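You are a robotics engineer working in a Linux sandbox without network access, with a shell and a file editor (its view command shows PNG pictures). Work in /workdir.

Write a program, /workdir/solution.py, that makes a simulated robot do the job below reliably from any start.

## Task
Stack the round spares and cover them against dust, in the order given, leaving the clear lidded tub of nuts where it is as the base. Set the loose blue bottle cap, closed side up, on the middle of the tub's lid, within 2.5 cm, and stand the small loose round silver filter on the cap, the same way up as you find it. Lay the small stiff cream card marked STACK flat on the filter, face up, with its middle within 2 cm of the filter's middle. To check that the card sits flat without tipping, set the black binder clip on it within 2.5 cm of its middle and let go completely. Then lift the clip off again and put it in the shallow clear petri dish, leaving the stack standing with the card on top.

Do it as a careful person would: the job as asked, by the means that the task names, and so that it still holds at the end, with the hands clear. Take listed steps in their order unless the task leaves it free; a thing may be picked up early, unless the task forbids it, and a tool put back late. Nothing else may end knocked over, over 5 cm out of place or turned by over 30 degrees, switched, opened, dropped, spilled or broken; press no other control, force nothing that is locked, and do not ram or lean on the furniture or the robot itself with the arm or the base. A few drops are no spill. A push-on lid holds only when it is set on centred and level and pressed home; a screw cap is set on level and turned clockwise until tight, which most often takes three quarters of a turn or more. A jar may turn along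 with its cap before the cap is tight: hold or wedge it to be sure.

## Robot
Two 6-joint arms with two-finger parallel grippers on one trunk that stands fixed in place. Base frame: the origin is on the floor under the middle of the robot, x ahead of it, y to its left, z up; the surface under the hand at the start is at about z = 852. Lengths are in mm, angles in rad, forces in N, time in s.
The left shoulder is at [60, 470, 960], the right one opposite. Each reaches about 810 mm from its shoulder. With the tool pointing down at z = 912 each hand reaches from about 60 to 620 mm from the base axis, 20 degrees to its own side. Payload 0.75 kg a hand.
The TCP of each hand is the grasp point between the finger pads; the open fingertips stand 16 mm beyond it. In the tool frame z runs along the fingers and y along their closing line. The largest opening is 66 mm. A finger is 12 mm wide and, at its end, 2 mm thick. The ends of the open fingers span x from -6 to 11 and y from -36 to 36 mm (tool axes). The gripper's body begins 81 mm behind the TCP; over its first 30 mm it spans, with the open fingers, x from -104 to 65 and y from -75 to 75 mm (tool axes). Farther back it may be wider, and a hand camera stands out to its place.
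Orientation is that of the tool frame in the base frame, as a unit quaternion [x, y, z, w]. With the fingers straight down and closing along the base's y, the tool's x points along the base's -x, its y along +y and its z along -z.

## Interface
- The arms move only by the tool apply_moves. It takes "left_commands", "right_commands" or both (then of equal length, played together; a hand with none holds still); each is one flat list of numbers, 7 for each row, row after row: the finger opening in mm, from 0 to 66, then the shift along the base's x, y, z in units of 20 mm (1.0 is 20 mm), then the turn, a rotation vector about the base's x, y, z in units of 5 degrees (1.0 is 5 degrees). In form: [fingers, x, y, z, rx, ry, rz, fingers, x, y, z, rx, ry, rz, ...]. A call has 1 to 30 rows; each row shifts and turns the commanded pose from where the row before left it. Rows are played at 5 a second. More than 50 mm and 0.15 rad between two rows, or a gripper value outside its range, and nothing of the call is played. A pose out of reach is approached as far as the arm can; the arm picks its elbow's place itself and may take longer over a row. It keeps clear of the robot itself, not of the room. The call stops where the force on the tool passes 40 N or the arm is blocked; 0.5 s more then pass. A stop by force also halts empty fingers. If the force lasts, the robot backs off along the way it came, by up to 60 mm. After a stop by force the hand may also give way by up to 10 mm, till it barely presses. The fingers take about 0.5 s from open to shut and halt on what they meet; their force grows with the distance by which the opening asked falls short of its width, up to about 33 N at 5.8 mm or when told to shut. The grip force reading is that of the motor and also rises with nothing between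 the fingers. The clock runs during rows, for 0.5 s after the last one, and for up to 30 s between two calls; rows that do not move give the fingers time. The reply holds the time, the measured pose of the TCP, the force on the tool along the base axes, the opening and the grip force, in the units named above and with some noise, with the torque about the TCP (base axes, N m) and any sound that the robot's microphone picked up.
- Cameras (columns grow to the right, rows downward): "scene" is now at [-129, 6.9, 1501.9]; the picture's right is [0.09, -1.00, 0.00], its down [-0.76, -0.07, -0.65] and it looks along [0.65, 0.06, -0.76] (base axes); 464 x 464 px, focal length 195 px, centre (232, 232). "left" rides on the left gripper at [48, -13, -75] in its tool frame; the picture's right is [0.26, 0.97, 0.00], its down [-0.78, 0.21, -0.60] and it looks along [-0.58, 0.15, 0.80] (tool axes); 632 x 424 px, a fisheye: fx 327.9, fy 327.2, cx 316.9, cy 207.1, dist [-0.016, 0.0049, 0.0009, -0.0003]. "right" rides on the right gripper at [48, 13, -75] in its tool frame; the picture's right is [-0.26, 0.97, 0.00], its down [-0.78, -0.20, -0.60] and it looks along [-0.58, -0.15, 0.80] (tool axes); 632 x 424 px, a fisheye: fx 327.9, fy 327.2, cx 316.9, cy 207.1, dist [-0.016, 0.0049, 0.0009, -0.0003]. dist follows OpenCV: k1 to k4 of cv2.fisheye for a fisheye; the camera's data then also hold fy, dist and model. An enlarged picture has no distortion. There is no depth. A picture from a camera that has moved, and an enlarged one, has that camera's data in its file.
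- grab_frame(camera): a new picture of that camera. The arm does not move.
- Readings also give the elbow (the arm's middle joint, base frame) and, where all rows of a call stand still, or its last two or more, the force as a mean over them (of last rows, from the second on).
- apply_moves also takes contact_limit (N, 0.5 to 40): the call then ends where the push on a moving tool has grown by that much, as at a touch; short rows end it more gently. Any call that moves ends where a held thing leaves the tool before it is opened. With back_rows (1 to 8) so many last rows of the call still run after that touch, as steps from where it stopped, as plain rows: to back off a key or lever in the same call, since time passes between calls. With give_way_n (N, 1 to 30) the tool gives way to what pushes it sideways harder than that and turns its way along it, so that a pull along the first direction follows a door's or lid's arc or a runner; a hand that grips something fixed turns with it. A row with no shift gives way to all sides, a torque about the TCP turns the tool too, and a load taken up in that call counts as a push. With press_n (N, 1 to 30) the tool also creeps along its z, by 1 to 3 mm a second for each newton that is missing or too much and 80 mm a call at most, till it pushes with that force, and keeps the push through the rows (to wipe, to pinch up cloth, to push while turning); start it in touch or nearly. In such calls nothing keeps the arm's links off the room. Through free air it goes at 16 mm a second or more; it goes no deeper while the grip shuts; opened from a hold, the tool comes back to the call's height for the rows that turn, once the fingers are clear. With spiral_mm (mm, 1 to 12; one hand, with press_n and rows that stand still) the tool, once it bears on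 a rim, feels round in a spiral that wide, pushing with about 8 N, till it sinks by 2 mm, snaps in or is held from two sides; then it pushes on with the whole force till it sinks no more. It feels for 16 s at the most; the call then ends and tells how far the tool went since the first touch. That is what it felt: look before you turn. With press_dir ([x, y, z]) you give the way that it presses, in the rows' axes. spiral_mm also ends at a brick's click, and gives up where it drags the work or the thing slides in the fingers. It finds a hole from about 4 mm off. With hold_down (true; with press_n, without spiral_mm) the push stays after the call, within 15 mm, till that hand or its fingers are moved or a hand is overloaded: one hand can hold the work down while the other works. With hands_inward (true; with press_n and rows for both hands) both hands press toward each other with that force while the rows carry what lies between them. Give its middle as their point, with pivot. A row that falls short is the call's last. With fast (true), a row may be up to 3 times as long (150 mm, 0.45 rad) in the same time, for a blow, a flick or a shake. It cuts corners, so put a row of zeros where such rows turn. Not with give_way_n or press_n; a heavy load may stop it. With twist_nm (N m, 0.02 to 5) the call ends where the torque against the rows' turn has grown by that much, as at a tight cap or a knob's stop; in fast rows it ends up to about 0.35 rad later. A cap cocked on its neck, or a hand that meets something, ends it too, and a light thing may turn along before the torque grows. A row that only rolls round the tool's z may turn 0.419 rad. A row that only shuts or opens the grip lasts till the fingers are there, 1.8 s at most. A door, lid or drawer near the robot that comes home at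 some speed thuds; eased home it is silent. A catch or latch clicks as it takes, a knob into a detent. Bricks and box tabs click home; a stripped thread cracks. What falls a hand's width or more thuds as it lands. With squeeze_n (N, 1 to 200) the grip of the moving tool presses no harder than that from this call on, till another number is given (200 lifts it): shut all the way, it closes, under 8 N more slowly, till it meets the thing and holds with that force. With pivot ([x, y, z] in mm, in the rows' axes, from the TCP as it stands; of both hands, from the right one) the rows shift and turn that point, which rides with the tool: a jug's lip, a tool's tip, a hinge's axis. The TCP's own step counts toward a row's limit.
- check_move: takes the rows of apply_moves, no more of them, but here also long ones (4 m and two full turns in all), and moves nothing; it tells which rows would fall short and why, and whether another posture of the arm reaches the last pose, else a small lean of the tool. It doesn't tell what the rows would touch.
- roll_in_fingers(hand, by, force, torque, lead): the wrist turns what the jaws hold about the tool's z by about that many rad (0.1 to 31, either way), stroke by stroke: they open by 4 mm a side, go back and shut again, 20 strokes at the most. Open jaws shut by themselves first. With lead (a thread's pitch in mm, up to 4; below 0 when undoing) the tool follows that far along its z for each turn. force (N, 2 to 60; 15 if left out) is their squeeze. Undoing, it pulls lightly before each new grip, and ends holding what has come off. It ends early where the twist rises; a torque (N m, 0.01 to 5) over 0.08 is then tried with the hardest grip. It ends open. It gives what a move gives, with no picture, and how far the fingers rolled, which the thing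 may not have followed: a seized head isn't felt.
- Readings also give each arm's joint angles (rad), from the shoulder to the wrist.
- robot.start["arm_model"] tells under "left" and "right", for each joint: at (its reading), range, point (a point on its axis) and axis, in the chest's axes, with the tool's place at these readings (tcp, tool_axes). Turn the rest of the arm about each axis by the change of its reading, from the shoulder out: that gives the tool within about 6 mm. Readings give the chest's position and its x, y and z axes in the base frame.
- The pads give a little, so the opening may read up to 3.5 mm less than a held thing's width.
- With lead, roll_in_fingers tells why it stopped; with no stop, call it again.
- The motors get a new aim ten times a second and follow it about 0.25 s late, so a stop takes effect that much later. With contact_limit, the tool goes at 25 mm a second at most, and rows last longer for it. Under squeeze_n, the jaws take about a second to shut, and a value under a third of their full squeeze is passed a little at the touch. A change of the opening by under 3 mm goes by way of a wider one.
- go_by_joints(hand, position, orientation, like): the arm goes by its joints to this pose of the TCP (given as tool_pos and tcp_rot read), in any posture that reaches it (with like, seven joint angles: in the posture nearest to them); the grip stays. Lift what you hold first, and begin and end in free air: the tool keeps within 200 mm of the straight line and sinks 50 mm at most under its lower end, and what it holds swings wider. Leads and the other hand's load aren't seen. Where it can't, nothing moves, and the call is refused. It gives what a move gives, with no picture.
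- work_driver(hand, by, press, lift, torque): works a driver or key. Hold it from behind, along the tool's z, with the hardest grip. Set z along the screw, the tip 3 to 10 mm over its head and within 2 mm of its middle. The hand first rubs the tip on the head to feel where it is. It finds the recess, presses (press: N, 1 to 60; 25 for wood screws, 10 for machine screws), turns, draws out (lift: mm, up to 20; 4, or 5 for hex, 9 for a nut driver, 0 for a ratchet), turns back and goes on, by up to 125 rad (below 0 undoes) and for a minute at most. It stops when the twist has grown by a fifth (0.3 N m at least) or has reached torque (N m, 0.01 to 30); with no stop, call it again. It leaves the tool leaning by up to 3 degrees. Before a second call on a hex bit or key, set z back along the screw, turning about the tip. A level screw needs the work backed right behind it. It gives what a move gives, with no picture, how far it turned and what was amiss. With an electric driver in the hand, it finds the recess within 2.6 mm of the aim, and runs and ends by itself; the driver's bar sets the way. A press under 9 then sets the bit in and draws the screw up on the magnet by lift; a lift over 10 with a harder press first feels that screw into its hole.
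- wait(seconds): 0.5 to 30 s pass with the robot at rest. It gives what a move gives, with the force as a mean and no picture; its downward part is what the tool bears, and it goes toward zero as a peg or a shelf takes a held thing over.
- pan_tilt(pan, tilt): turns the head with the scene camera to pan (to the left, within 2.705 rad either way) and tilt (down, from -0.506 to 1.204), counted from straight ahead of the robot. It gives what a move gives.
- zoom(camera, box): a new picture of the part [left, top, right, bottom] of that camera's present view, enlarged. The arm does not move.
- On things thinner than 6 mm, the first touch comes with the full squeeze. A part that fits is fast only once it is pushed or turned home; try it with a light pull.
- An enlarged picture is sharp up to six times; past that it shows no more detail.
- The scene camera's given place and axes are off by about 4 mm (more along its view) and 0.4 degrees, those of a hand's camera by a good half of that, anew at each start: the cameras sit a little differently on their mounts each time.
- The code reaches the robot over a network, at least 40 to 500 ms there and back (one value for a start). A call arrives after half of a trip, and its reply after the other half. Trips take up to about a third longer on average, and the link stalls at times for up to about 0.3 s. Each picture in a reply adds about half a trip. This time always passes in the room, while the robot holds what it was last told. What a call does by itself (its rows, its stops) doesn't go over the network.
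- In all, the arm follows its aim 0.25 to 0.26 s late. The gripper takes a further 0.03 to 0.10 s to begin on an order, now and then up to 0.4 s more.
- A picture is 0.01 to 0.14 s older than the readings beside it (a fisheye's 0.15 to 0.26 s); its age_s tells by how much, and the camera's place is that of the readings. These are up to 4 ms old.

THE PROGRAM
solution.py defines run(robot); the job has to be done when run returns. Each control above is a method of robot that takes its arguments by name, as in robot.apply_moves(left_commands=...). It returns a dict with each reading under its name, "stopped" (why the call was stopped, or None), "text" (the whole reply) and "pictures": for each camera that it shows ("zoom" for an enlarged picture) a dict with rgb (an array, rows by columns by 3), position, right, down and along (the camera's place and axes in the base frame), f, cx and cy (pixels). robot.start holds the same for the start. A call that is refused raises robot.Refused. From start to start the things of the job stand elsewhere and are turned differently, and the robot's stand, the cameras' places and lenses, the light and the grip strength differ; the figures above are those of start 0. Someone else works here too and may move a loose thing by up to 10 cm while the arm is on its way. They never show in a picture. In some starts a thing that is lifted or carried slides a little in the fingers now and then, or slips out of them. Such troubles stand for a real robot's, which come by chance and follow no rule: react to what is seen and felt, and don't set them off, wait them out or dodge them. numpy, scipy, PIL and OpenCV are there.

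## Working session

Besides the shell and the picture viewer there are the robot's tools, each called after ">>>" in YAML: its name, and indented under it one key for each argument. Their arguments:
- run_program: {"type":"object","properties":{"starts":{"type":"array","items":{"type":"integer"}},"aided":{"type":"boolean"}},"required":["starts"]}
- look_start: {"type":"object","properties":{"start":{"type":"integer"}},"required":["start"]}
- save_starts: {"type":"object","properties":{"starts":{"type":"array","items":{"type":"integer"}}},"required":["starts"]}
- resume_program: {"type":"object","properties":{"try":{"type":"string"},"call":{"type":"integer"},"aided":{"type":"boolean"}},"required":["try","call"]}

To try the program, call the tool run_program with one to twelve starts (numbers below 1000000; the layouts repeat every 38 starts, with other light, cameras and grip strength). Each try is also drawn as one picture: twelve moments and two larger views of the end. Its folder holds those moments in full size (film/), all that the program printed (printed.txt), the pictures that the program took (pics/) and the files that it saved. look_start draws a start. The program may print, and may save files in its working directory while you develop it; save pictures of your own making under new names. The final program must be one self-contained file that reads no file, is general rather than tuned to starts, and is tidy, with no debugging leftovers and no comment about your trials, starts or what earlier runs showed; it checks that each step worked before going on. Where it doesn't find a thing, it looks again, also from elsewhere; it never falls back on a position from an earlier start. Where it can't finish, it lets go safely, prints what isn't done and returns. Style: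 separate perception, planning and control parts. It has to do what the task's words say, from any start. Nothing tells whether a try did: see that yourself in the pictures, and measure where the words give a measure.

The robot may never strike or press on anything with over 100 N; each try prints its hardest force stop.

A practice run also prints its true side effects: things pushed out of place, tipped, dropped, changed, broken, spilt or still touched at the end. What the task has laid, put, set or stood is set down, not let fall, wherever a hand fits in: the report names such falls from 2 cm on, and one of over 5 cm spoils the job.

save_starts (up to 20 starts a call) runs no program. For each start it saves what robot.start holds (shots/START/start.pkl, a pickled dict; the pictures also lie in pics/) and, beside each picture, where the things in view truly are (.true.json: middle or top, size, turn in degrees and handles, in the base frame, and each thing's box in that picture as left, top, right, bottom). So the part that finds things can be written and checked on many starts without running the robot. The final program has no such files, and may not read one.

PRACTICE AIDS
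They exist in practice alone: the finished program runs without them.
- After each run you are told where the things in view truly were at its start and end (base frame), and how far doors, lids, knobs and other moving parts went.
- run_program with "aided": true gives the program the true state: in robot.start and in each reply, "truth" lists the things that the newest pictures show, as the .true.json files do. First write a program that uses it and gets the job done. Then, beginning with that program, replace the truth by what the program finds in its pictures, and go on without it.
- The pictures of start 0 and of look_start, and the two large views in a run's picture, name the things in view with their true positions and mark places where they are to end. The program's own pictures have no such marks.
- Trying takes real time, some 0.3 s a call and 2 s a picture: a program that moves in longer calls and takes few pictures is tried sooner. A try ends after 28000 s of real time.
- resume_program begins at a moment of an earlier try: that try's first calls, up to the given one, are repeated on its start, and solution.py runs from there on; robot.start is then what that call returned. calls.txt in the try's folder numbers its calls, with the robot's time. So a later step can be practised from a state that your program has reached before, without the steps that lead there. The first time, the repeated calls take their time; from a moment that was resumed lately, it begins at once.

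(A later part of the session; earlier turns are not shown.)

```bash
cd /workdir; cat src/50_planning.py
```

```text
# ======================================================================================
# Planning
# ======================================================================================

STAND_OFF = 55.0  # how far behind its grip the hand stops for a look
RISE = 14.0  # the last part of the way down, which the wrist does alone
AMPLE = 30.0  # clearance beyond which more is worth nothing
DEAR = 6.0  # the cost of a plan beyond which the thing is first brought to a better place
TILTS = np.radians([5.0, 15.0, 25.0, 35.0, 42.0, 47.0, 51.0, 54.0, 57.0])
LEANS = (0.0, 0.04, 0.08)  # by which a thing may be set down askew, for the sake of the arm's reach
HEADINGS = np.radians(np.arange(-180.0, 180.0, 7.5))
LIFTS = np.array([[0.0, -lift, lift * fold, 0.0, 0.0, 0.0]
                  for lift in (0.1, 0.2, 0.3, 0.45, 0.6, 0.8) for fold in (0.0, 0.6, 1.0)])
LIGHT_JOINTS = np.array([True, False, False, True, True, True])  # those with little friction
BALANCE = {CLIP: np.array([-4.0, 0.0, 0.0])}  # the point of the underside that the weight rests on


class Room:
    """What is known to be where."""

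    def __init__(self, calibration, places=()):
        self.calibration = calibration
        self.places = dict(places)

    def supposing(self, changes):
        return Room(self.calibration, {**self.places, **changes})

    @property
    def bench(self):
        return self.calibration.bench

    def top_of(self, shape):
        """The middle of the surface on which another thing can rest."""
        return self.places[shape].at + (shape.wall or shape.height) * UP

    def support_of(self, shape, at=None):
        """The highest thing under this one, as it stands or if it were `at` a place; None for the bench."""
        at = self.places[shape].at if at is None else at
        rises = {other: at - self.top_of(other) for other in self.places if other is not shape}
        under = [other for other, rise in rises.items() if rise[2] > -4.5 and norm(rise[:2]) < other.radius]
        return min(under, key=lambda other: rises[other][2], default=None)

    def rests_on(self, shape, support, within):
        return (self.support_of(shape) is support
                and norm((self.places[shape].at - self.top_of(support)) * [1.0, 1.0, within / 4.5]) < within)

    def landing(self, shape, at):
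        """The spot on which a thing comes to rest if it is let go at this place."""
        support = self.support_of(shape, at)
        return np.r_[at[:2], self.top_of(support)[2] if support else self.bench]

    def free_spots(self, shape):
        """Bare spots of the bench with room for this thing and the fingers."""
        spots = self.calibration.bare_spots()
        others = [other.distance(pose.inward(spots)) for other, pose in self.places.items() if other is not shape]
        return spots[np.min(others, axis=0) > shape.radius + 25.0]

    def distance(self, points, without=None):
        """How far each point is from the bench and the things."""
        things = [shape.distance(pose.inward(points)) for shape, pose in self.places.items() if shape is not without]
        return np.min([points[:, 2] - self.bench, *things], axis=0)

    def clearances(self, model, joints, opening, without=None):
        """The room that is left round the fingers, whose tips may touch down, and round the rest of the arm."""
        elbow, wrist, hand = model.chain(joints)
        fingers = self.distance(np.vstack(finger_parts(hand.shifted(4.0 * UP), opening)), without)
        palm = self.distance(hand.outward(np.vstack(PALM)))
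        forearm = self.distance(np.linspace(wrist, elbow, 8)) - ARM_RADIUS
        return fingers.min(), min(palm.min(), forearm.min())


class Grip(NamedTuple):
    """A way to hold a thing."""
    hand: Pose  # in the thing's frame
    opening: float  # of the fingers before they shut
    cost: float = 0.0
    yielding: Pose = Pose(np.zeros(3))  # how the thing moves as the fingers shut


class Plan(NamedTuple):
    cost: float
    grip: Grip
    pose: Pose  # of the thing


class Load(NamedTuple):
    """A thing in the fingers."""
    shape: Shape
    grip: Grip
    origin: Pose  # its pose when the fingers had shut


def pinching(point, axes):
    """The hand's pose with its fingertips on this point."""
    return Pose(np.array(point, float) - axes @ PINCH, axes)


def turning(centre, turn):
    return Pose(centre) @ Pose(np.zeros(3), turn_by(turn)) @ Pose(-centre)


def tilt_cost(tilt):
    return min(12.0 * (tilt - np.radians(42.0)) ** 2, 1.2)


def round_grips(height, opening):
    return [Grip(pinching((0.0, 0.0, height), hand_axes(0.0, tilt)), opening, tilt_cost(tilt)) for tilt in TILTS]


def clip_grips():
    """Across the body near its spine, with the tips right down; a clip that lies askew is turned square."""
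    grips = []
    for (heading, x), tilt, swerve in product(((0.0, -0.5), (np.pi, -8.5)), TILTS, (0.0, -0.17, 0.17, -0.35, 0.35)):
        axes = hand_axes(heading, tilt)
        point = np.array([x, 0.0, 0.5 + (axes @ (PINCH - TIP))[2]])
        cost = tilt_cost(tilt) + 7.0 * abs(swerve)
        grips.append(Grip(pinching(point, axes), 40.0, cost, turning(point, swerve * UP)))
    return grips


def card_grips():
    """Flat on an edge that juts out; the lower finger lifts that edge as the fingers shut."""
    grips = []
    for inward, lift, aside, swerve in product(spokes(4), (20.0, 28.0, 36.0, 44.0), (0.0, -16.0, 16.0),
                                               np.radians(np.arange(-45.0, 46.0, 7.5))):
        half, sideways = np.abs(inward[:2]) @ CARD.half, np.cross(UP, inward)
        axes = hand_axes(bearing(inward) + swerve, np.pi / 2, np.pi / 2)
        cost = swerve ** 2 + lift / 40.0 + abs(aside) / 20.0
        grips.append(Grip(pinching((11.0 - half) * inward + aside * sideways, axes), OPEN, cost,
                          turning(half * inward, sideways * lift / half / 2)))
    return grips


GRIPS = {CAP: round_grips(15.0, OPEN), FILTER: round_grips(10.5, 58.0), CARD: card_grips(), CLIP: clip_grips()}


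def raised(hand, rise):
    """The hand with its fingertips so much higher: turned about the wrist, unless it points steeply down."""
    along = hand.axes[:, 2]
    tilt = np.arccos(-along[2])
    if tilt < 0.55:
        return hand.shifted(rise * UP)
    turn = turn_by(unit(np.cross(along, UP)) * (np.arccos(-along[2] - rise / WRIST_TO_TCP) - tilt))
    return Pose(hand.at + WRIST_TO_TCP * (turn @ along - along), turn @ hand.axes)


def backed_off(hand, distance):
    return hand.shifted(-distance * hand.axes[:, 2])


def pick_poses(shape, pose, grip):
    """The hand at its first look, just before it is there, and there."""
    hand = pose @ grip.yielding @ grip.hand
    if shape is CARD:
        lower_tip = hand.outward([PINCH + [0.0, side * grip.opening / 2, 0.0] for side in (-1.0, 1.0)])[:, 2].min()
        ready = hand.shifted(min(0.0, pose.at[2] - 16.0 - lower_tip) * UP)
        return ready.shifted(-35.0 * unit(hand.axes[:, 2] * [1.0, 1.0, 0.0])), ready, hand
    ready = raised(hand, RISE)
    return backed_off(ready, STAND_OFF), ready, hand


def place_poses(shape, pose, grip):
    """The hand above the place, at it, and drawn back from it."""
    hand = pose @ grip.hand
    return raised(hand, 30.0), hand, backed_off(hand, 45.0) if shape is CARD else raised(hand, 45.0)


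def release_opening(shape, pose, grip):
    return 24.0 if shape is CARD and pose.lean < 0.05 else grip.opening


def balance_point(shape):
    return BALANCE.get(shape, np.zeros(3))


def resting(shape, spot, yaw):
    """The pose of a thing that stands with its weight on this spot."""
    return level_pose(spot, yaw) @ Pose(-balance_point(shape))


def leaning(shape, pose, grip, lean):
    """The thing tipped on its edge, such that the fingers that hold it point less steeply down."""
    axis = unit(np.cross((pose @ grip.hand).axes[:, 2], UP))
    return pose.nudged(lean * np.r_[0.7 * shape.radius * UP, axis])


def extent(shape, pose, direction, start=np.zeros(3)):
    """How far it is in this direction from `start` (in an oblong thing's frame) to the thing's edge."""
    direction = (direction @ pose.axes)[:2]
    return np.min((shape.half - np.sign(direction) * start[:2]) / np.maximum(np.abs(direction), 1e-6))


def jutting_poses(card, box, overhang=26.0):
    """The card slid straight to each side of the box, till its nearest edge juts out."""
    for direction in spokes(4) @ box.axes.T:
        reach = extent(CARD, card, direction)
        yield card.shifted((extent(BOX, box, direction, box.inward(card.at)) + min(overhang, 0.55 * reach) - reach)
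                           * direction)


def card_stroke(card, box, goal):
    """Start and end of a fingertip's stroke that takes the card towards `goal`.

    It starts on the box and pushes the card's rear edge; where there is no room for that, it draws on the card."""
    direction, middle = unit(goal.at - card.at), box.inward(card.at)
    reach, room = extent(CARD, card, direction), extent(BOX, box, -direction, middle) - 12.0
    if room < reach + 7.0:
        start = card.at - min(room, reach - 8.0) * direction
        return start, start + min(90.0, room + reach - 12.0) * direction
    behind = min(room, reach + 13.0)
    start = card.at - behind * direction
    return start, start + (behind - reach - 2.0 + min(norm(goal.at - card.at), 50.0)) * direction


def joint_margin(motors):
    return np.min(np.ptp(JOINT_RANGE, axis=1) / 2 - np.abs(motors - JOINT_RANGE.mean(1)))


def straight_path(model, joints, target):
    """Joint vectors along the straight line to a pose, or None where the arm cannot follow it."""
    start = model.forward(joints)
    change = start.change_to(target)
    steps = int(np.ceil(max(norm(change[:3]) / 15.0, norm(change[3:]) / 0.06, 1e-9)))
    path = [joints]
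    for step in range(1, steps + 1):
        joints = model.nearest_posture(start.nudged(change * step / steps), joints)
        if joints is None or np.abs(joints - path[-1]).max() > 0.5:
            return None
        path.append(joints)
    return path[1:]


def miss_of(pose, target, point):
    """The shift of a point of the hand, and the turn, that are lacking."""
    return np.r_[target.outward(point) - pose.outward(point), pose.change_to(target)[3:]]


def light_posture(model, joints, target, point, height_weight=3.0):
    """The joints that come nearest to `target` with shoulder and elbow left as they are."""
    joints, weight = joints.copy(), np.array([1.0, 1.0, height_weight, 25.0, 25.0, 25.0])
    for _ in range(3):
        pose, slope = model.forward(joints), model.jacobian(joints)
        slope[:3] += np.cross(slope[3:].T, pose.axes @ point).T
        slope = np.vstack([weight[:, None] * slope[:, LIGHT_JOINTS], 3.0 * np.eye(4)])
        miss = np.r_[weight * miss_of(pose, target, point), np.zeros(4)]
        joints[LIGHT_JOINTS] += np.linalg.lstsq(slope, miss, rcond=None)[0]
    return joints


def sweep_path(model, joints, shift, steps=10):
    """Joint vectors that slide the fingertips sideways by the light joints alone, which hold their height well."""
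    start, path = model.forward(joints), [joints]
    for step in range(1, steps + 1):
        path.append(light_posture(model, path[-1], start.shifted(shift * step / steps), TIP, 30.0))
    return path[1:]


def cheapest(plans):
    return min((plan for plan in plans if np.isfinite(plan.cost)), key=lambda plan: plan.cost, default=None)


def cost_of(plan):
    return plan.cost if plan else np.inf


class Planner:
    """Chooses grips and routes for one arm."""

    def __init__(self, room, side):
        self.room, self.side = room, side

    @property
    def model(self):
        return self.room.calibration.kinematics(self.side)

    def posture(self, hand):
        """The joints for this pose, short of their stops, a stretched elbow and a straight wrist; else None."""
        for joints in self.model.postures(hand, -0.1):
            motors = joints - self.room.calibration.offsets(self.side)
            if motors[2] > 0.38 and motors[4] > 0.15 and joint_margin(motors) > 0.07:
                return joints
        return None

    def pick(self, shape, grip):
        """The best way to take a thing with this grip, or None."""
        pose = self.room.places[shape]
        poses = [pose] if shape.symmetry else [level_pose(pose.at, heading) for heading in HEADINGS]
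        return cheapest(Plan(self._pick_cost(shape, pose, grip), grip, pose) for pose in poses)

    def place(self, shape, grip, spot, start=None):
        """The best way to set a thing down with its weight on this spot (from the posture `start`), or None."""
        def cost(pose):
            own = self._place_cost(shape, pose, grip) + 10.0 * pose.lean
            if start is None or own == np.inf:
                return own
            return own + 0.1 * np.abs(self.posture(pose @ grip.hand) - start).sum()

        poses = [leaning(shape, resting(shape, spot, heading), grip, lean)
                 for heading, lean in product(HEADINGS, (0.0,) if shape is CARD else LEANS)]
        return cheapest(Plan(cost(pose), grip, pose) for pose in poses)

    def transfer(self, shape, spot):
        """The best way to take a thing such that it can be set down on this spot, or None."""
        return cheapest(pick._replace(cost=pick.cost + cost_of(self.place(shape, pick.grip, spot)))
                        for pick in self._picks(shape)[:20])

    def relay(self, shape, taker, goal):
        """How to bring a thing to a bare spot from which `taker` can carry it to `goal`, or None."""
        picks, plans = self._picks(shape)[:4], []
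        square = [grip for grip in GRIPS[shape] if np.allclose(grip.yielding.axes, np.eye(3))]
        onward = [plan for plan in (taker.place(shape, grip, goal) for grip in square) if plan]
        spots = self.room.free_spots(shape)
        spots = spots[np.argsort(norm(spots - self.room.places[shape].at))] if picks and onward else []
        for spot, swerve, flip in product(spots, (-0.5, 0.0, 0.5), (0.0, np.pi)):
            pose = level_pose(spot, bearing(spot - taker.model.shoulder) + swerve + flip)
            plan = cheapest(Plan(pick.cost + self._place_cost(shape, pose, pick.grip), pick.grip, pose)
                            for pick in picks)
            if plan:
                cost = min(taker._pick_cost(shape, pose, other.grip) + other.cost for other in onward)
                if cost < cheapest(onward).cost + 3.5:
                    plans.append(plan._replace(cost=plan.cost + cost))
            if len(plans) == 12:
                break
        return cheapest(plans)

    def stroke(self, start, end):
        """The best pose of the shut fingers to touch down at `start` and slide sideways to `end`, or None."""
        def cost(hand):
            joints = self.posture(hand)
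            if joints is None:
                return np.inf
            last = self.model.forward(sweep_path(self.model, joints, end - start, 2)[-1])
            if norm(last.outward(TIP) - end) > 5.0:
                return np.inf
            corners = [raised(pose, rise) for rise in (30.0, 0.0) for pose in (hand, last)]
            return self._cost(corners, 0.0, CARD) + 3.0 * norm(hand.change_to(last)[3:])

        plans = []
        for side, swerve, tilt in product((-0.5, 0.5), np.linspace(-0.5, 0.5, 9), TILTS[3:7]):
            axes = hand_axes(bearing(end - start) + side * np.pi + swerve, tilt)
            hand = Pose(start - axes @ TIP, axes)
            plans.append(Plan(cost(hand) + tilt_cost(tilt) + 6.0 * swerve ** 2, None, hand))
        return cheapest(plans)

    def route(self, start, goal, opening, load=None):
        """Joint vectors that lead to `goal` over everything, as low as is safe; None if there is no such way."""
        def clearance(joints):
            rooms = self.room.clearances(self.model, joints, opening)
            if load:
                pose = self.model.forward(joints) @ load.grip.hand.inverse()
                rooms += (self.room.distance(pose.outward(load.shape.edges[:, :3])).min(),)
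            return min(rooms)

        def leg(first, last):
            return list(np.linspace(first, last, int(np.abs(last - first).max() / 0.04) + 2)[1:])

        def is_clear(path):
            for joints in path:
                at = self.model.forward(joints).at
                needed = min(AMPLE, *(min(share * room, room - 3.0) + widening * norm(at - end) for end, room in ends))
                if joints[1] < JOINT_RANGE[1, 0] + 0.1 or clearance(joints) < needed:
                    return False
            return True

        ends = [(self.model.forward(joints).at, min(clearance(joints), AMPLE + 3.0)) for joints in (start, goal)]
        for share, widening in ((1.0, 0.15), (0.8, 0.08), (0.6, 0.04), (0.35, 0.0)):
            ups, downs = ([lift for lift in LIFTS if is_clear(leg(end, end + lift))] for end in (start, goal))
            for up, down in sorted(product(ups, downs), key=lambda pair: norm(pair[0]) + norm(pair[1])):
                if is_clear(leg(start + up, goal + down)):
                    return leg(start, start + up) + leg(start + up, goal + down) + leg(goal + down, goal)
        return None

    def _picks(self, shape):
        return sorted(filter(None, (self.pick(shape, grip) for grip in GRIPS[shape])), key=cost_of)

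    def _pick_cost(self, shape, pose, grip):
        return grip.cost + self._cost(pick_poses(shape, pose, grip), grip.opening, shape)

    def _place_cost(self, shape, pose, grip):
        return self._cost(place_poses(shape, pose, grip), release_opening(shape, pose, grip), shape)

    def _cost(self, hands, opening, shape):
        """How awkward and how tight it is to go through these poses; it rises steeply towards the limits."""
        postures = []
        for hand in hands:
            postures.append(self.posture(hand))
            if postures[-1] is None or np.abs(postures[-1] - postures[0]).max() > 1.2:
                return np.inf
        fingers, arm = np.min([self.room.clearances(self.model, joints, opening, shape) for joints in postures], axis=0)
        if fingers < 1.0 or arm < 5.0:
            return np.inf
        return (max(map(self._awkwardness, postures)) + 3.0 / fingers
                + 4.0 * (1.0 - min(arm, AMPLE) / AMPLE) ** 2 + 0.4 * max(0.0, 10.0 - arm))

    def _awkwardness(self, joints):
        hand, motors = self.model.forward(joints), joints - self.room.calibration.offsets(self.side)
        aside = np.cross(unit((hand.at - self.model.shoulder) * [1.0, 1.0, 0.0]), hand.axes[:, 2])[2]
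        shortfalls = np.array([0.95 - motors[2], 0.8 - motors[2], 0.6 - motors[4], 0.25 - motors[4],
                               np.abs(motors[[3, 5]]).max() - 2.2, 0.15 - joint_margin(motors)])
        return 2.0 * aside ** 2 + np.maximum(shortfalls, 0.0) @ [2.0, 10.0, 3.0, 20.0, 1.0, 20.0]
```

```bash
cd /workdir; cat src/60_control.py src/70_scout.py
```

```text
# ======================================================================================
# Control
# ======================================================================================


def friction_band(model, joints):
    """Middle and half width of the range by which each joint's aim can lead it while it rests."""
    elbow, wrist, tool = model.chain(joints)
    outward = unit(np.r_[(wrist - model.shoulder)[:2], 0.0])
    levers = (np.array([elbow, wrist, tool.at]) - model.shoulder) @ outward / 1000.0
    load = levers @ [11.0, 13.0, 4.6]
    middle = [0.0, -0.0023 * load, -0.006, 0.0, 0.0, 0.0]
    half = [0.002, 0.010 + 0.0008 * abs(load), 0.008, 0.003, 0.004, 0.003]
    return np.array(middle), np.array(half)


class Link:
    """The robot, its latest readings and its cameras."""

    def __init__(self, robot):
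        self.robot = robot
        self.readings = robot.start
        self.calibration = Calibration({
            side: self._tool(side).inverse() @ self._pose(robot.start["pictures"][side]) for side in SIDES})
        self._wide = {name: self._view(name, picture) for name, picture in robot.start["pictures"].items()}

    def call(self, control, **arguments):
        try:
            reply = getattr(self.robot, control)(**arguments)
        except self.robot.Refused as refusal:
            raise Trouble(f"{control} was refused: {refusal}") from refusal
        if "left_tool_pos" in reply:
            self.readings = reply
        return reply

    def motors(self, side, tool=None):
        coarse = np.delete(self.readings[f"{side}_joint angles"], 2)
        return NOMINAL[side].sharpened(coarse, tool or self._tool(side))

    def joints(self, side):
        return self.motors(side) + self.calibration.offsets(side)

    def width(self, side):
        return self.readings[f"{side}_grip_width"]

    def picture(self, camera):
        """A full picture, placed by the readings alone."""
        picture = self.call("grab_frame", camera=camera)["pictures"][camera]
        self._wide[camera] = self._view(camera, picture)
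        return self._wide[camera]

    def enlarged(self, camera, middle, half):
        """An enlarged square of the camera's view, placed by the readings alone."""
        size = self._wide[camera].size
        half = min(max(half, size[0] / 12), size.min() / 2)
        middle = np.clip(middle, half, size - half)
        box = [float(edge) for edge in np.r_[middle - half, middle + half]]
        return self._view(camera, self.call("zoom", camera=camera, box=box)["pictures"]["zoom"])

    def outlook(self, camera):
        """What the camera covers now, without taking a picture."""
        motors = None if camera == "scene" else self.motors(camera)
        return self.calibration.corrected(replace(self._wide[camera], motors=motors))

    def close_up(self, camera, points):
        """A calibrated, enlarged picture that holds these points."""
        pixels = self.outlook(camera).project(points)
        low, high = pixels.min(0), pixels.max(0)
        view = self.calibration.corrected(self.enlarged(camera, (low + high) / 2, (high - low).max() / 2))
        if camera != "scene":
            return view
        arms = [arm_parts(self.calibration.kinematics(side), self.joints(side), self.width(side)) for side in SIDES]
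        return view.behind(sum(arms, []), 0.006)

    def _tool(self, side):
        return Pose(np.array(self.readings[f"{side}_tool_pos"]),
                    Rotation.from_quat(self.readings[f"{side}_tcp_rot"]).as_matrix())

    @staticmethod
    def _pose(picture):
        axes = np.array([picture["right"], picture["down"], picture["along"]]).T
        return Pose(np.array(picture["position"]), Rotation.from_matrix(axes).as_matrix())

    def _view(self, camera, picture):
        view = View(camera, picture["rgb"], self._pose(picture),
                    np.array([picture["f"], picture.get("fy", picture["f"])]),
                    np.array([picture["cx"], picture["cy"]]) - 0.5,
                    picture["dist"] if picture.get("model") == "fisheye" else None)
        if camera == "scene":
            return view
        tool = view.pose @ self.calibration.mounts[camera].inverse()
        return replace(view, motors=self.motors(camera, tool), opening=self.width(camera))


class Arm:
    """One arm.  Poses and joints are the calibrated ones; friction is made up for joint by joint."""

    def __init__(self, link, side):
        self.link, self.side = link, side
        self.opening = OPEN
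        self._forget_aim()

    @property
    def model(self):
        return self.link.calibration.kinematics(self.side)

    @property
    def joints(self):
        return self.link.joints(self.side)

    @property
    def pose(self):
        return self.model.forward(self.joints)

    @property
    def width(self):
        return self.link.width(self.side)

    def follow(self, path, pace=30.0, **options):
        """Go through these joint vectors, by about `pace` mm a row, easing in and out."""
        knots = np.array([self.joints, *path])
        poses = [self.model.forward(joints) for joints in knots]
        changes = np.array([a.change_to(b) for a, b in zip(poses, poses[1:])])
        lengths = np.maximum(norm(changes[:, :3]), 330.0 * np.abs(np.diff(knots, axis=0)).max(1))
        lengths = np.r_[0.0, np.cumsum(np.maximum(lengths, 330.0 * norm(changes[:, 3:])) + 1e-6)]
        rows = int(np.ceil(1.3 * lengths[-1] / pace))
        time = np.arange(1, rows + 1) / rows
        along = lengths[-1] * (time - 0.3 * np.sin(2 * np.pi * time) / (2 * np.pi))
        self._drive(np.array([np.interp(along, lengths, column) for column in knots.T]).T, **options)

    def straight(self, target, pace=20.0, **options):
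        path = straight_path(self.model, self.joints, target)
        if path is None:
            raise Mishap(f"the {self.side} hand cannot go straight to {target.at.round()}")
        self.follow(path, pace, **options)

    def swing(self, joints):
        """Go to a posture through free air, also where the wrist has to flip."""
        aim = joints - self.link.calibration.offsets(self.side)
        pose = NOMINAL[self.side].forward(aim)
        reply = self.link.call("go_by_joints", hand=self.side, position=pose.at.tolist(),
                               orientation=Rotation.from_matrix(pose.axes).as_quat().tolist(),
                               like=np.insert(aim, 2, 0.0).tolist())
        self._check(reply)
        middle, half = friction_band(self.model, joints)
        self._aim = aim
        self._lead = np.clip((joints - self.joints - middle) / half, -1.0, 1.0)

    def settle(self, target, point=(0.0, 0.0, 0.0), tolerance=1.5, lean=0.035, tries=7):
        """Bring a point of the hand to where `target` has it; the wrist does the fine work."""
        for _ in range(tries):
            miss = miss_of(self.pose, target, point)
            if norm(miss[:3]) < tolerance and norm(miss[3:]) < lean:
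                break
            goal = light_posture(self.model, self.joints, target, point)
            miss = miss_of(self.model.forward(goal), target, point)
            if norm(miss[:3]) > 0.9 * tolerance or norm(miss[3:]) > 0.9 * lean:
                goal = self.model.nearest_posture(target, self.joints)
            if goal is None:
                raise Mishap(f"{target.at.round()} is out of the {self.side} hand's reach")
            self.follow([goal], pace=8.0)
        return norm(miss_of(self.pose, target, point)[:3])

    def ease(self, target, point):
        """The last few millimetres, in one slow move: by the light joints alone where they can do it."""
        goal = light_posture(self.model, self.joints, target, point)
        miss = miss_of(self.model.forward(goal), target, point)
        if abs(miss[2]) > 0.6 or norm(miss[3:]) > 0.06:
            self.straight(target, 3.0)
        else:
            self.follow([goal], pace=4.0)

    def touch_down(self, point, lowest):
        """Lower a point of the hand in small steps; tells if something held it up above the height `lowest`."""
        start, heights = self.pose, [self.pose.outward(point)[2]]
        while heights[-1] > lowest:
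            self.ease(raised(start, heights[-1] - heights[0] - 2.0), point)
            heights.append(self.pose.outward(point)[2])
            if len(heights) > 2 and heights[-3] - heights[-1] < 1.3:
                return True
        return False

    def fingers(self, opening, rows=1, **options):
        """Open or shut the fingers evenly over so many rows."""
        openings = np.linspace(self.opening, opening, rows + 1)[1:]
        self._play([self._aim] * (rows + 2), [*openings, opening, opening], **options)

    def _drive(self, path, **options):
        """Play one row for each joint vector, with each moving joint's aim ahead by its friction."""
        start = self.joints
        middle, half = friction_band(self.model, start)
        bias = self._aim - start - middle - self._lead * half
        moving = np.abs(np.r_[[start], path] - start).max(0) > 0.0008
        aims, lead, last = [], self._lead, start
        for joints in path:
            lead = np.where(np.abs(joints - last) > 1e-5, np.sign(joints - last), lead) * moving
            middle, half = friction_band(self.model, joints)
            aims.append(joints + bias + middle + lead * half)
            last = joints
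        aims += [aims[-1]] * 2
        self._play(aims, [self.opening] * len(aims), **options)
        self._lead = np.clip((self._aim - bias - self.joints - middle) / half, -1.0, 1.0)

    def _play(self, aims, openings, **options):
        rows, pose = [], NOMINAL[self.side].forward(self._aim)
        for aim, opening in zip(aims, openings):
            change = pose.change_to(NOMINAL[self.side].forward(aim))
            parts = int(np.ceil(max(norm(change[:3]) / 48.0, norm(change[3:]) / 0.145, 1e-9)))
            rows += [np.r_[opening, change[:3] / 20.0 / parts, np.degrees(change[3:]) / 5.0 / parts]] * parts
            pose = pose.nudged(change)
        self._aim, self.opening = aims[-1], openings[-1]
        for batch in np.array_split(np.array(rows), int(np.ceil(len(rows) / 30))):
            self._check(self.link.call("apply_moves", **{f"{self.side}_commands": batch.ravel().tolist()},
                                       **options))

    def _check(self, reply):
        if reply["stopped"]:
            self._forget_aim()
            if "left the tool" in reply["stopped"]:
                raise Slip(self.side)
            raise Mishap(f"the {self.side} arm was stopped: {reply['stopped']}")

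    def _forget_aim(self):
        self._aim, self._lead = self.link.motors(self.side), np.zeros(6)


PARKED = {"left": ((280, 380, 1220), (-22, 15, 0)), "right": ((280, -380, 1220), (22, 15, 0))}


def hand_pose(at, degrees):
    """The hand at this place, with this heading, tilt and roll."""
    return Pose(np.array(at, float), hand_axes(*np.radians(degrees)))


class Mover:
    """Both arms, what they hold, and their ways through the room."""

    def __init__(self, link, room):
        self.arms = {side: Arm(link, side) for side in SIDES}
        self.planners = {side: Planner(room, side) for side in SIDES}
        self.loads = dict.fromkeys(SIDES)
        self.exits = {}  # for a hand that is close by a thing: the opening and the pose that it has to take first

    def unfold(self):
        """Park the arms before anything is known: each leans back from what is in front of it, and then turns."""
        for side, arm in self.arms.items():
            parked = self.planners[side].posture(hand_pose(*PARKED[side]))
            back = arm.joints - [0.0, 0.25, 0.0, 0.0, 0.0, 0.0]
            arm.follow([back], 20.0)
            arm.follow([np.r_[parked[0], back[1:]]], 40.0)
            arm.swing(parked)

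    def fly(self, side, hand):
        """The shortest way to a pose, from high up to high up."""
        arm = self.arms[side]
        arm.follow([arm.model.nearest_posture(hand, arm.joints)], 40.0)

    def travel(self, side, hand):
        """A way to a pose that keeps clear of the things."""
        arm, planner, load = self.arms[side], self.planners[side], self.loads[side]
        if side in self.exits:
            opening, outside = self.exits.pop(side)
            if arm.width < opening - 4.0:
                arm.fingers(opening)
            arm.straight(outside, 7.0)
        goal = planner.posture(hand)
        if goal is None:
            raise Mishap(f"{hand.at.round()} is out of the {side} hand's reach")
        if np.abs(goal - arm.joints).max() < 0.06:
            return
        for stops in ([arm.joints, goal], [arm.joints, planner.posture(hand_pose(*PARKED[side])), goal]):
            legs = [planner.route(start, end, arm.width, load) for start, end in zip(stops, stops[1:])]
            if all(legs):
                return arm.follow(sum(legs, []), 32.0 if load else 44.0)
        raise Trouble(f"there is no clear way for the {side} arm")

    def park(self, side):
        self.travel(side, hand_pose(*PARKED[side]))
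# ======================================================================================
# Keeping track of the things
# ======================================================================================

SURVEY_POSES = {
    "left": [((350, 270, 1090), (-35, 0, 0)), ((330, 330, 1060), (-10, 15, 45)), ((400, 180, 1070), (-65, 20, -40)),
             ((500, 300, 1080), (-25, 30, 0)), ((420, 40, 1100), (-35, 45, 60)), ((380, 60, 1090), (-80, 35, -50)),
             ((300, 200, 1060), (-50, 5, 0))],
    "right": [((320, -170, 1090), (50, 0, 0)), ((340, -80, 1070), (65, 15, 40)), ((330, -130, 1060), (25, 20, -45)),
              ((460, -230, 1110), (25, 5, 0)), ((420, -60, 1090), (50, 35, 0)), ((330, -20, 1080), (70, 25, -60))]}
LOOKOUTS = [  # a hand, its pose, and the middle of the part of the bench that it sees from there
    ("right", ((470, -270, 1100), (15, 5, 0)), (580.0, -240.0)),
    ("right", ((430, -90, 1100), (42, 18, 0)), (540.0, 0.0)),
    ("right", ((290, -170, 1100), (40, 0, 0)), (370.0, -100.0)),
    ("left", ((500, 230, 1110), (-25, 15, 0)), (640.0, 170.0)),
    ("left", ((300, 170, 1100), (-45, 0, 0)), (380.0, 100.0)),
    ("left", ((340, 370, 1100), (-15, 0, 0)), (450.0, 340.0))]
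HOLDERS = {CAP: (TUB,), FILTER: (TUB, CAP), CARD: (FILTER,), CLIP: (TUB, CARD, DISH, BOX)}
IN_HAND = {  # how far a thing may have shifted along, and turned about, the hand's axes
    CAP: (3.0, 0.7, 3.0, 0.02, 0.1, 0.02), FILTER: (3.0, 0.7, 3.0, 0.02, 0.1, 0.02),
    CARD: (4.0, 0.3, 4.0, 0.03, 0.08, 0.02), CLIP: (3.0, 0.7, 3.0, 0.02, 0.02, 0.02)}


class Scout:
    """Finds out what is where, with whichever camera can tell."""

    def __init__(self, link, room, mover):
        self.link, self.room, self.mover = link, room, mover
        self.eyes = Eyes(link)
        self.tiles = []
        self.matchers = {}  # for the things that are better known by their print than by their edges
        self.last_seen = {}
        self.screened = set()  # the things that only a hand's camera could find
        self.doubts = []  # things, and poses in which they seemed to be but were not met

    def survey(self):
        """Map the bench, and calibrate the arms and the cameras on that map."""
        calibration = self.link.calibration
        self.link.call("pan_tilt", pan=0.0, tilt=0.75)
        wide = self.link.picture("scene")
        tiles = [self.link.enlarged("scene", wide.project(middle), 0.0) for middle in TILE_MIDDLES]
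        calibration.set_map(tiles)
        for side in SIDES:
            matched = 0
            for pose in SURVEY_POSES[side]:
                self.mover.fly(side, hand_pose(*pose))
                matched += calibration.learn(self.link.picture(side), (15, 3) if matched else (40, 8, 3))
            self.mover.fly(side, hand_pose(*PARKED[side]))
        for view in list(calibration.sightings):
            calibration.learn(view, (3,))
        note('misfit', [round(calibration.misfit(side), 4) for side in SIDES], len(calibration.sightings))  # dev
        if max(map(calibration.misfit, SIDES)) > 0.01:
            raise Trouble("the cameras could not be calibrated")
        self.tiles = [calibration.corrected(view) for view in tiles]
        toolbox = find_toolbox(calibration.corrected(wide), self.room.bench)
        if toolbox:
            self.record(*toolbox)

    def learn_print(self, shape):
        pose = self.room.places[shape]
        self.matchers[shape] = Print(self.eyes.close_up("scene", shape, pose), shape, pose).candidates

    def record(self, shape, pose):
        self.room.places[shape], self.last_seen[shape] = pose, pose.at
        self.screened.discard(shape)

    def doubt(self, shape):
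        self.doubts.append((shape, self.room.places[shape]))
        self.screened.discard(shape)

    def locate(self, shape):
        """Make sure of a thing's place; if it is not where it was, search for it."""
        if shape in self.screened and shape in self.room.places:
            return
        known = self.room.places.pop(shape, None)
        if known:
            pose = self.remeasure("scene", shape, known)
            if pose:
                return self.record(shape, pose)
            support = self.room.support_of(shape, known.at)
            if support and shape is not CARD:
                self.locate(support)
        self.find(shape)

    def find(self, shape):
        """Search for a thing wherever it could be, from one viewpoint after another."""
        self.room.places.pop(shape, None)
        best, camera, matcher = Fit(None, 0.0), None, self.matchers.get(shape, candidates)
        for views in self._viewpoints(shape):
            fits = [fit for places in self._surfaces(shape) for fit in search(shape, views, places, matcher)]
            note('search', shape.name, views[0].camera, [(round(float(f.quality), 2), f.pose.at.round().tolist()) for f in sorted(fits, key=lambda f: -f.quality)[:3]])  # dev
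            if views[0].camera == "scene":  # a fit counts only in a picture that has all of it in view
                fits = [fit for pose in shortlist(shape, fits) for fit in matcher(
                    self.eyes.close_up("scene", shape, pose), shape, places_about(shape, pose.at, 4.0 * shape.step))]
                note('again', shape.name, [(round(float(f.quality), 2), f.pose.at.round().tolist()) for f in sorted(fits, key=lambda f: -f.quality)[:3]])  # dev
            for fit in fits:
                if self._belief(shape, fit) > best.quality:
                    best, camera = Fit(fit.pose, self._belief(shape, fit)), views[0].camera
            if best.quality > CONVINCING[shape]:
                break
        if best.quality < CONVINCING[shape] * (0.7 if shape in (CLIP, DISH, BOX) else 0.85):
            raise Trouble(f"the {shape.name} cannot be found")
        self.record(shape, best.pose)
        if camera != "scene":
            self.screened.add(shape)

    def remeasure(self, camera, shape, pose):
        """The thing's pose as this camera has it, if that is near the one expected; else None."""
        if camera == "scene":
            fit = self.eyes.measure(camera, shape, Leeway(pose, shape.standing(3.5)))
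            note('scene', shape.name, fit.quality, fit.pose.at - pose.at, np.degrees(wrap(fit.pose.yaw - pose.yaw)))  # dev
            return fit.pose if self._belief(shape, fit) > 0.8 * CONVINCING[shape] else None
        play, depth = (3.5, 3.5) if self.mover.arms[camera].pose.axes[2, 2] > -0.3 else (2.5, 1.5)
        fit = self.eyes.measure(camera, shape, Leeway(pose, shape.standing(play) + np.r_[depth * UP, 0.0, 0.0, 0.0]))
        note('close', shape.name, fit.quality, fit.pose.at - pose.at, np.degrees(wrap(fit.pose.yaw - pose.yaw)))  # dev
        return fit.pose if fit.quality > PRESENT else None

    def confirm(self, camera, shape, pose):
        """The same; it is a mishap if the thing seems to be gone, unless a search has led back to this place."""
        seen, known = self.remeasure(camera, shape, pose), self.room.places[shape]
        if seen or self._doubted(shape, known) or (shape is not CLIP and self.remeasure("scene", shape, known)):
            return seen or pose
        self.doubt(shape)
        raise Mishap(f"the {shape.name} is not where it was")

    def grip_seen(self, side, offset):
        """The hand's pose in the frame of the thing that it holds, or None if that is not seen there.

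        The hand's camera sees the card edge on, so that is left to the scene camera, to which the
        hand seems `offset` short of its readings."""
        shape, grip, _ = self.mover.loads[side]
        hand = self.mover.arms[side].pose
        camera, least = side, PRESENT
        if shape is CARD:
            hand, camera, least = hand.shifted(-offset), "scene", 0.42
        pose, pivot = hand @ grip.hand.inverse(), hand @ Pose(PINCH)
        fit = self.eyes.measure(camera, shape, *(Leeway(pose, widening * np.array(IN_HAND[shape]), pivot)
                                                 for widening in (0.35, 1.0, 2.5)))
        note('held', shape.name, fit.quality, pose.change_to(fit.pose)[:3], np.degrees(pose.change_to(fit.pose)[3:] @ hand.axes), self.mover.arms[side].width)  # dev
        return fit.pose.inverse() @ hand if fit.quality > least else None

    def _doubted(self, shape, pose):
        return sum(other is shape and is_same(shape, pose, place) for other, place in self.doubts)

    def _belief(self, shape, fit):
        return fit.quality - 0.15 * self._doubted(shape, fit.pose)

    def _surfaces(self, shape):
        """The grids of places at which the thing could stand."""
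        if shape is BOX:
            return [places_about(shape, np.r_[self.room.places[CARD].at[:2], self.room.bench], 120.0)]
        level = self.room.bench + (BOX.height if shape is CARD else 0.0)
        holders = HOLDERS.get(shape, ()) if shape in self.last_seen else ()
        return ([level_grid(SEARCH_AREA, level, shape.step).reshape(-1, 3)]
                + [places_about(shape, self.room.top_of(holder), holder.radius) for holder in holders
                   if holder in self.room.places])

    def _viewpoints(self, shape):
        """Sets of pictures to search, from the handiest to those for which a hand has to move."""
        hint = self.last_seen.get(shape)
        if shape is BOX:
            hint = self.room.places[CARD].at - BOX.height / 2 * UP
        if hint is None:
            yield self.tiles
            hint = self.room.places[BOX].at + [150.0, 0.0, 0.0] if BOX in self.room.places else TILE_MIDDLES.mean(0)
        else:
            yield [self.eyes.tile("scene", hint, min(150.0 + shape.radius, 210.0))]
            yield [self.eyes.tile("scene", middle) for middle in TILE_MIDDLES]
        yield [self.eyes.tile("scene", middle + [90.0, 100.0, 0.0]) for middle in TILE_MIDDLES]
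        for side, pose, middle in sorted(LOOKOUTS, key=lambda lookout: norm(lookout[2] - hint[:2])):
            if not self.mover.loads[side]:
                self.mover.travel(side, hand_pose(*pose))
                spots = np.r_[middle, self.room.bench] + 75.0 * spokes(4, 0.5)
                views = [self.eyes.tile(side, spot, 100.0) for spot in spots]
                self.mover.park(side)
                yield views
```

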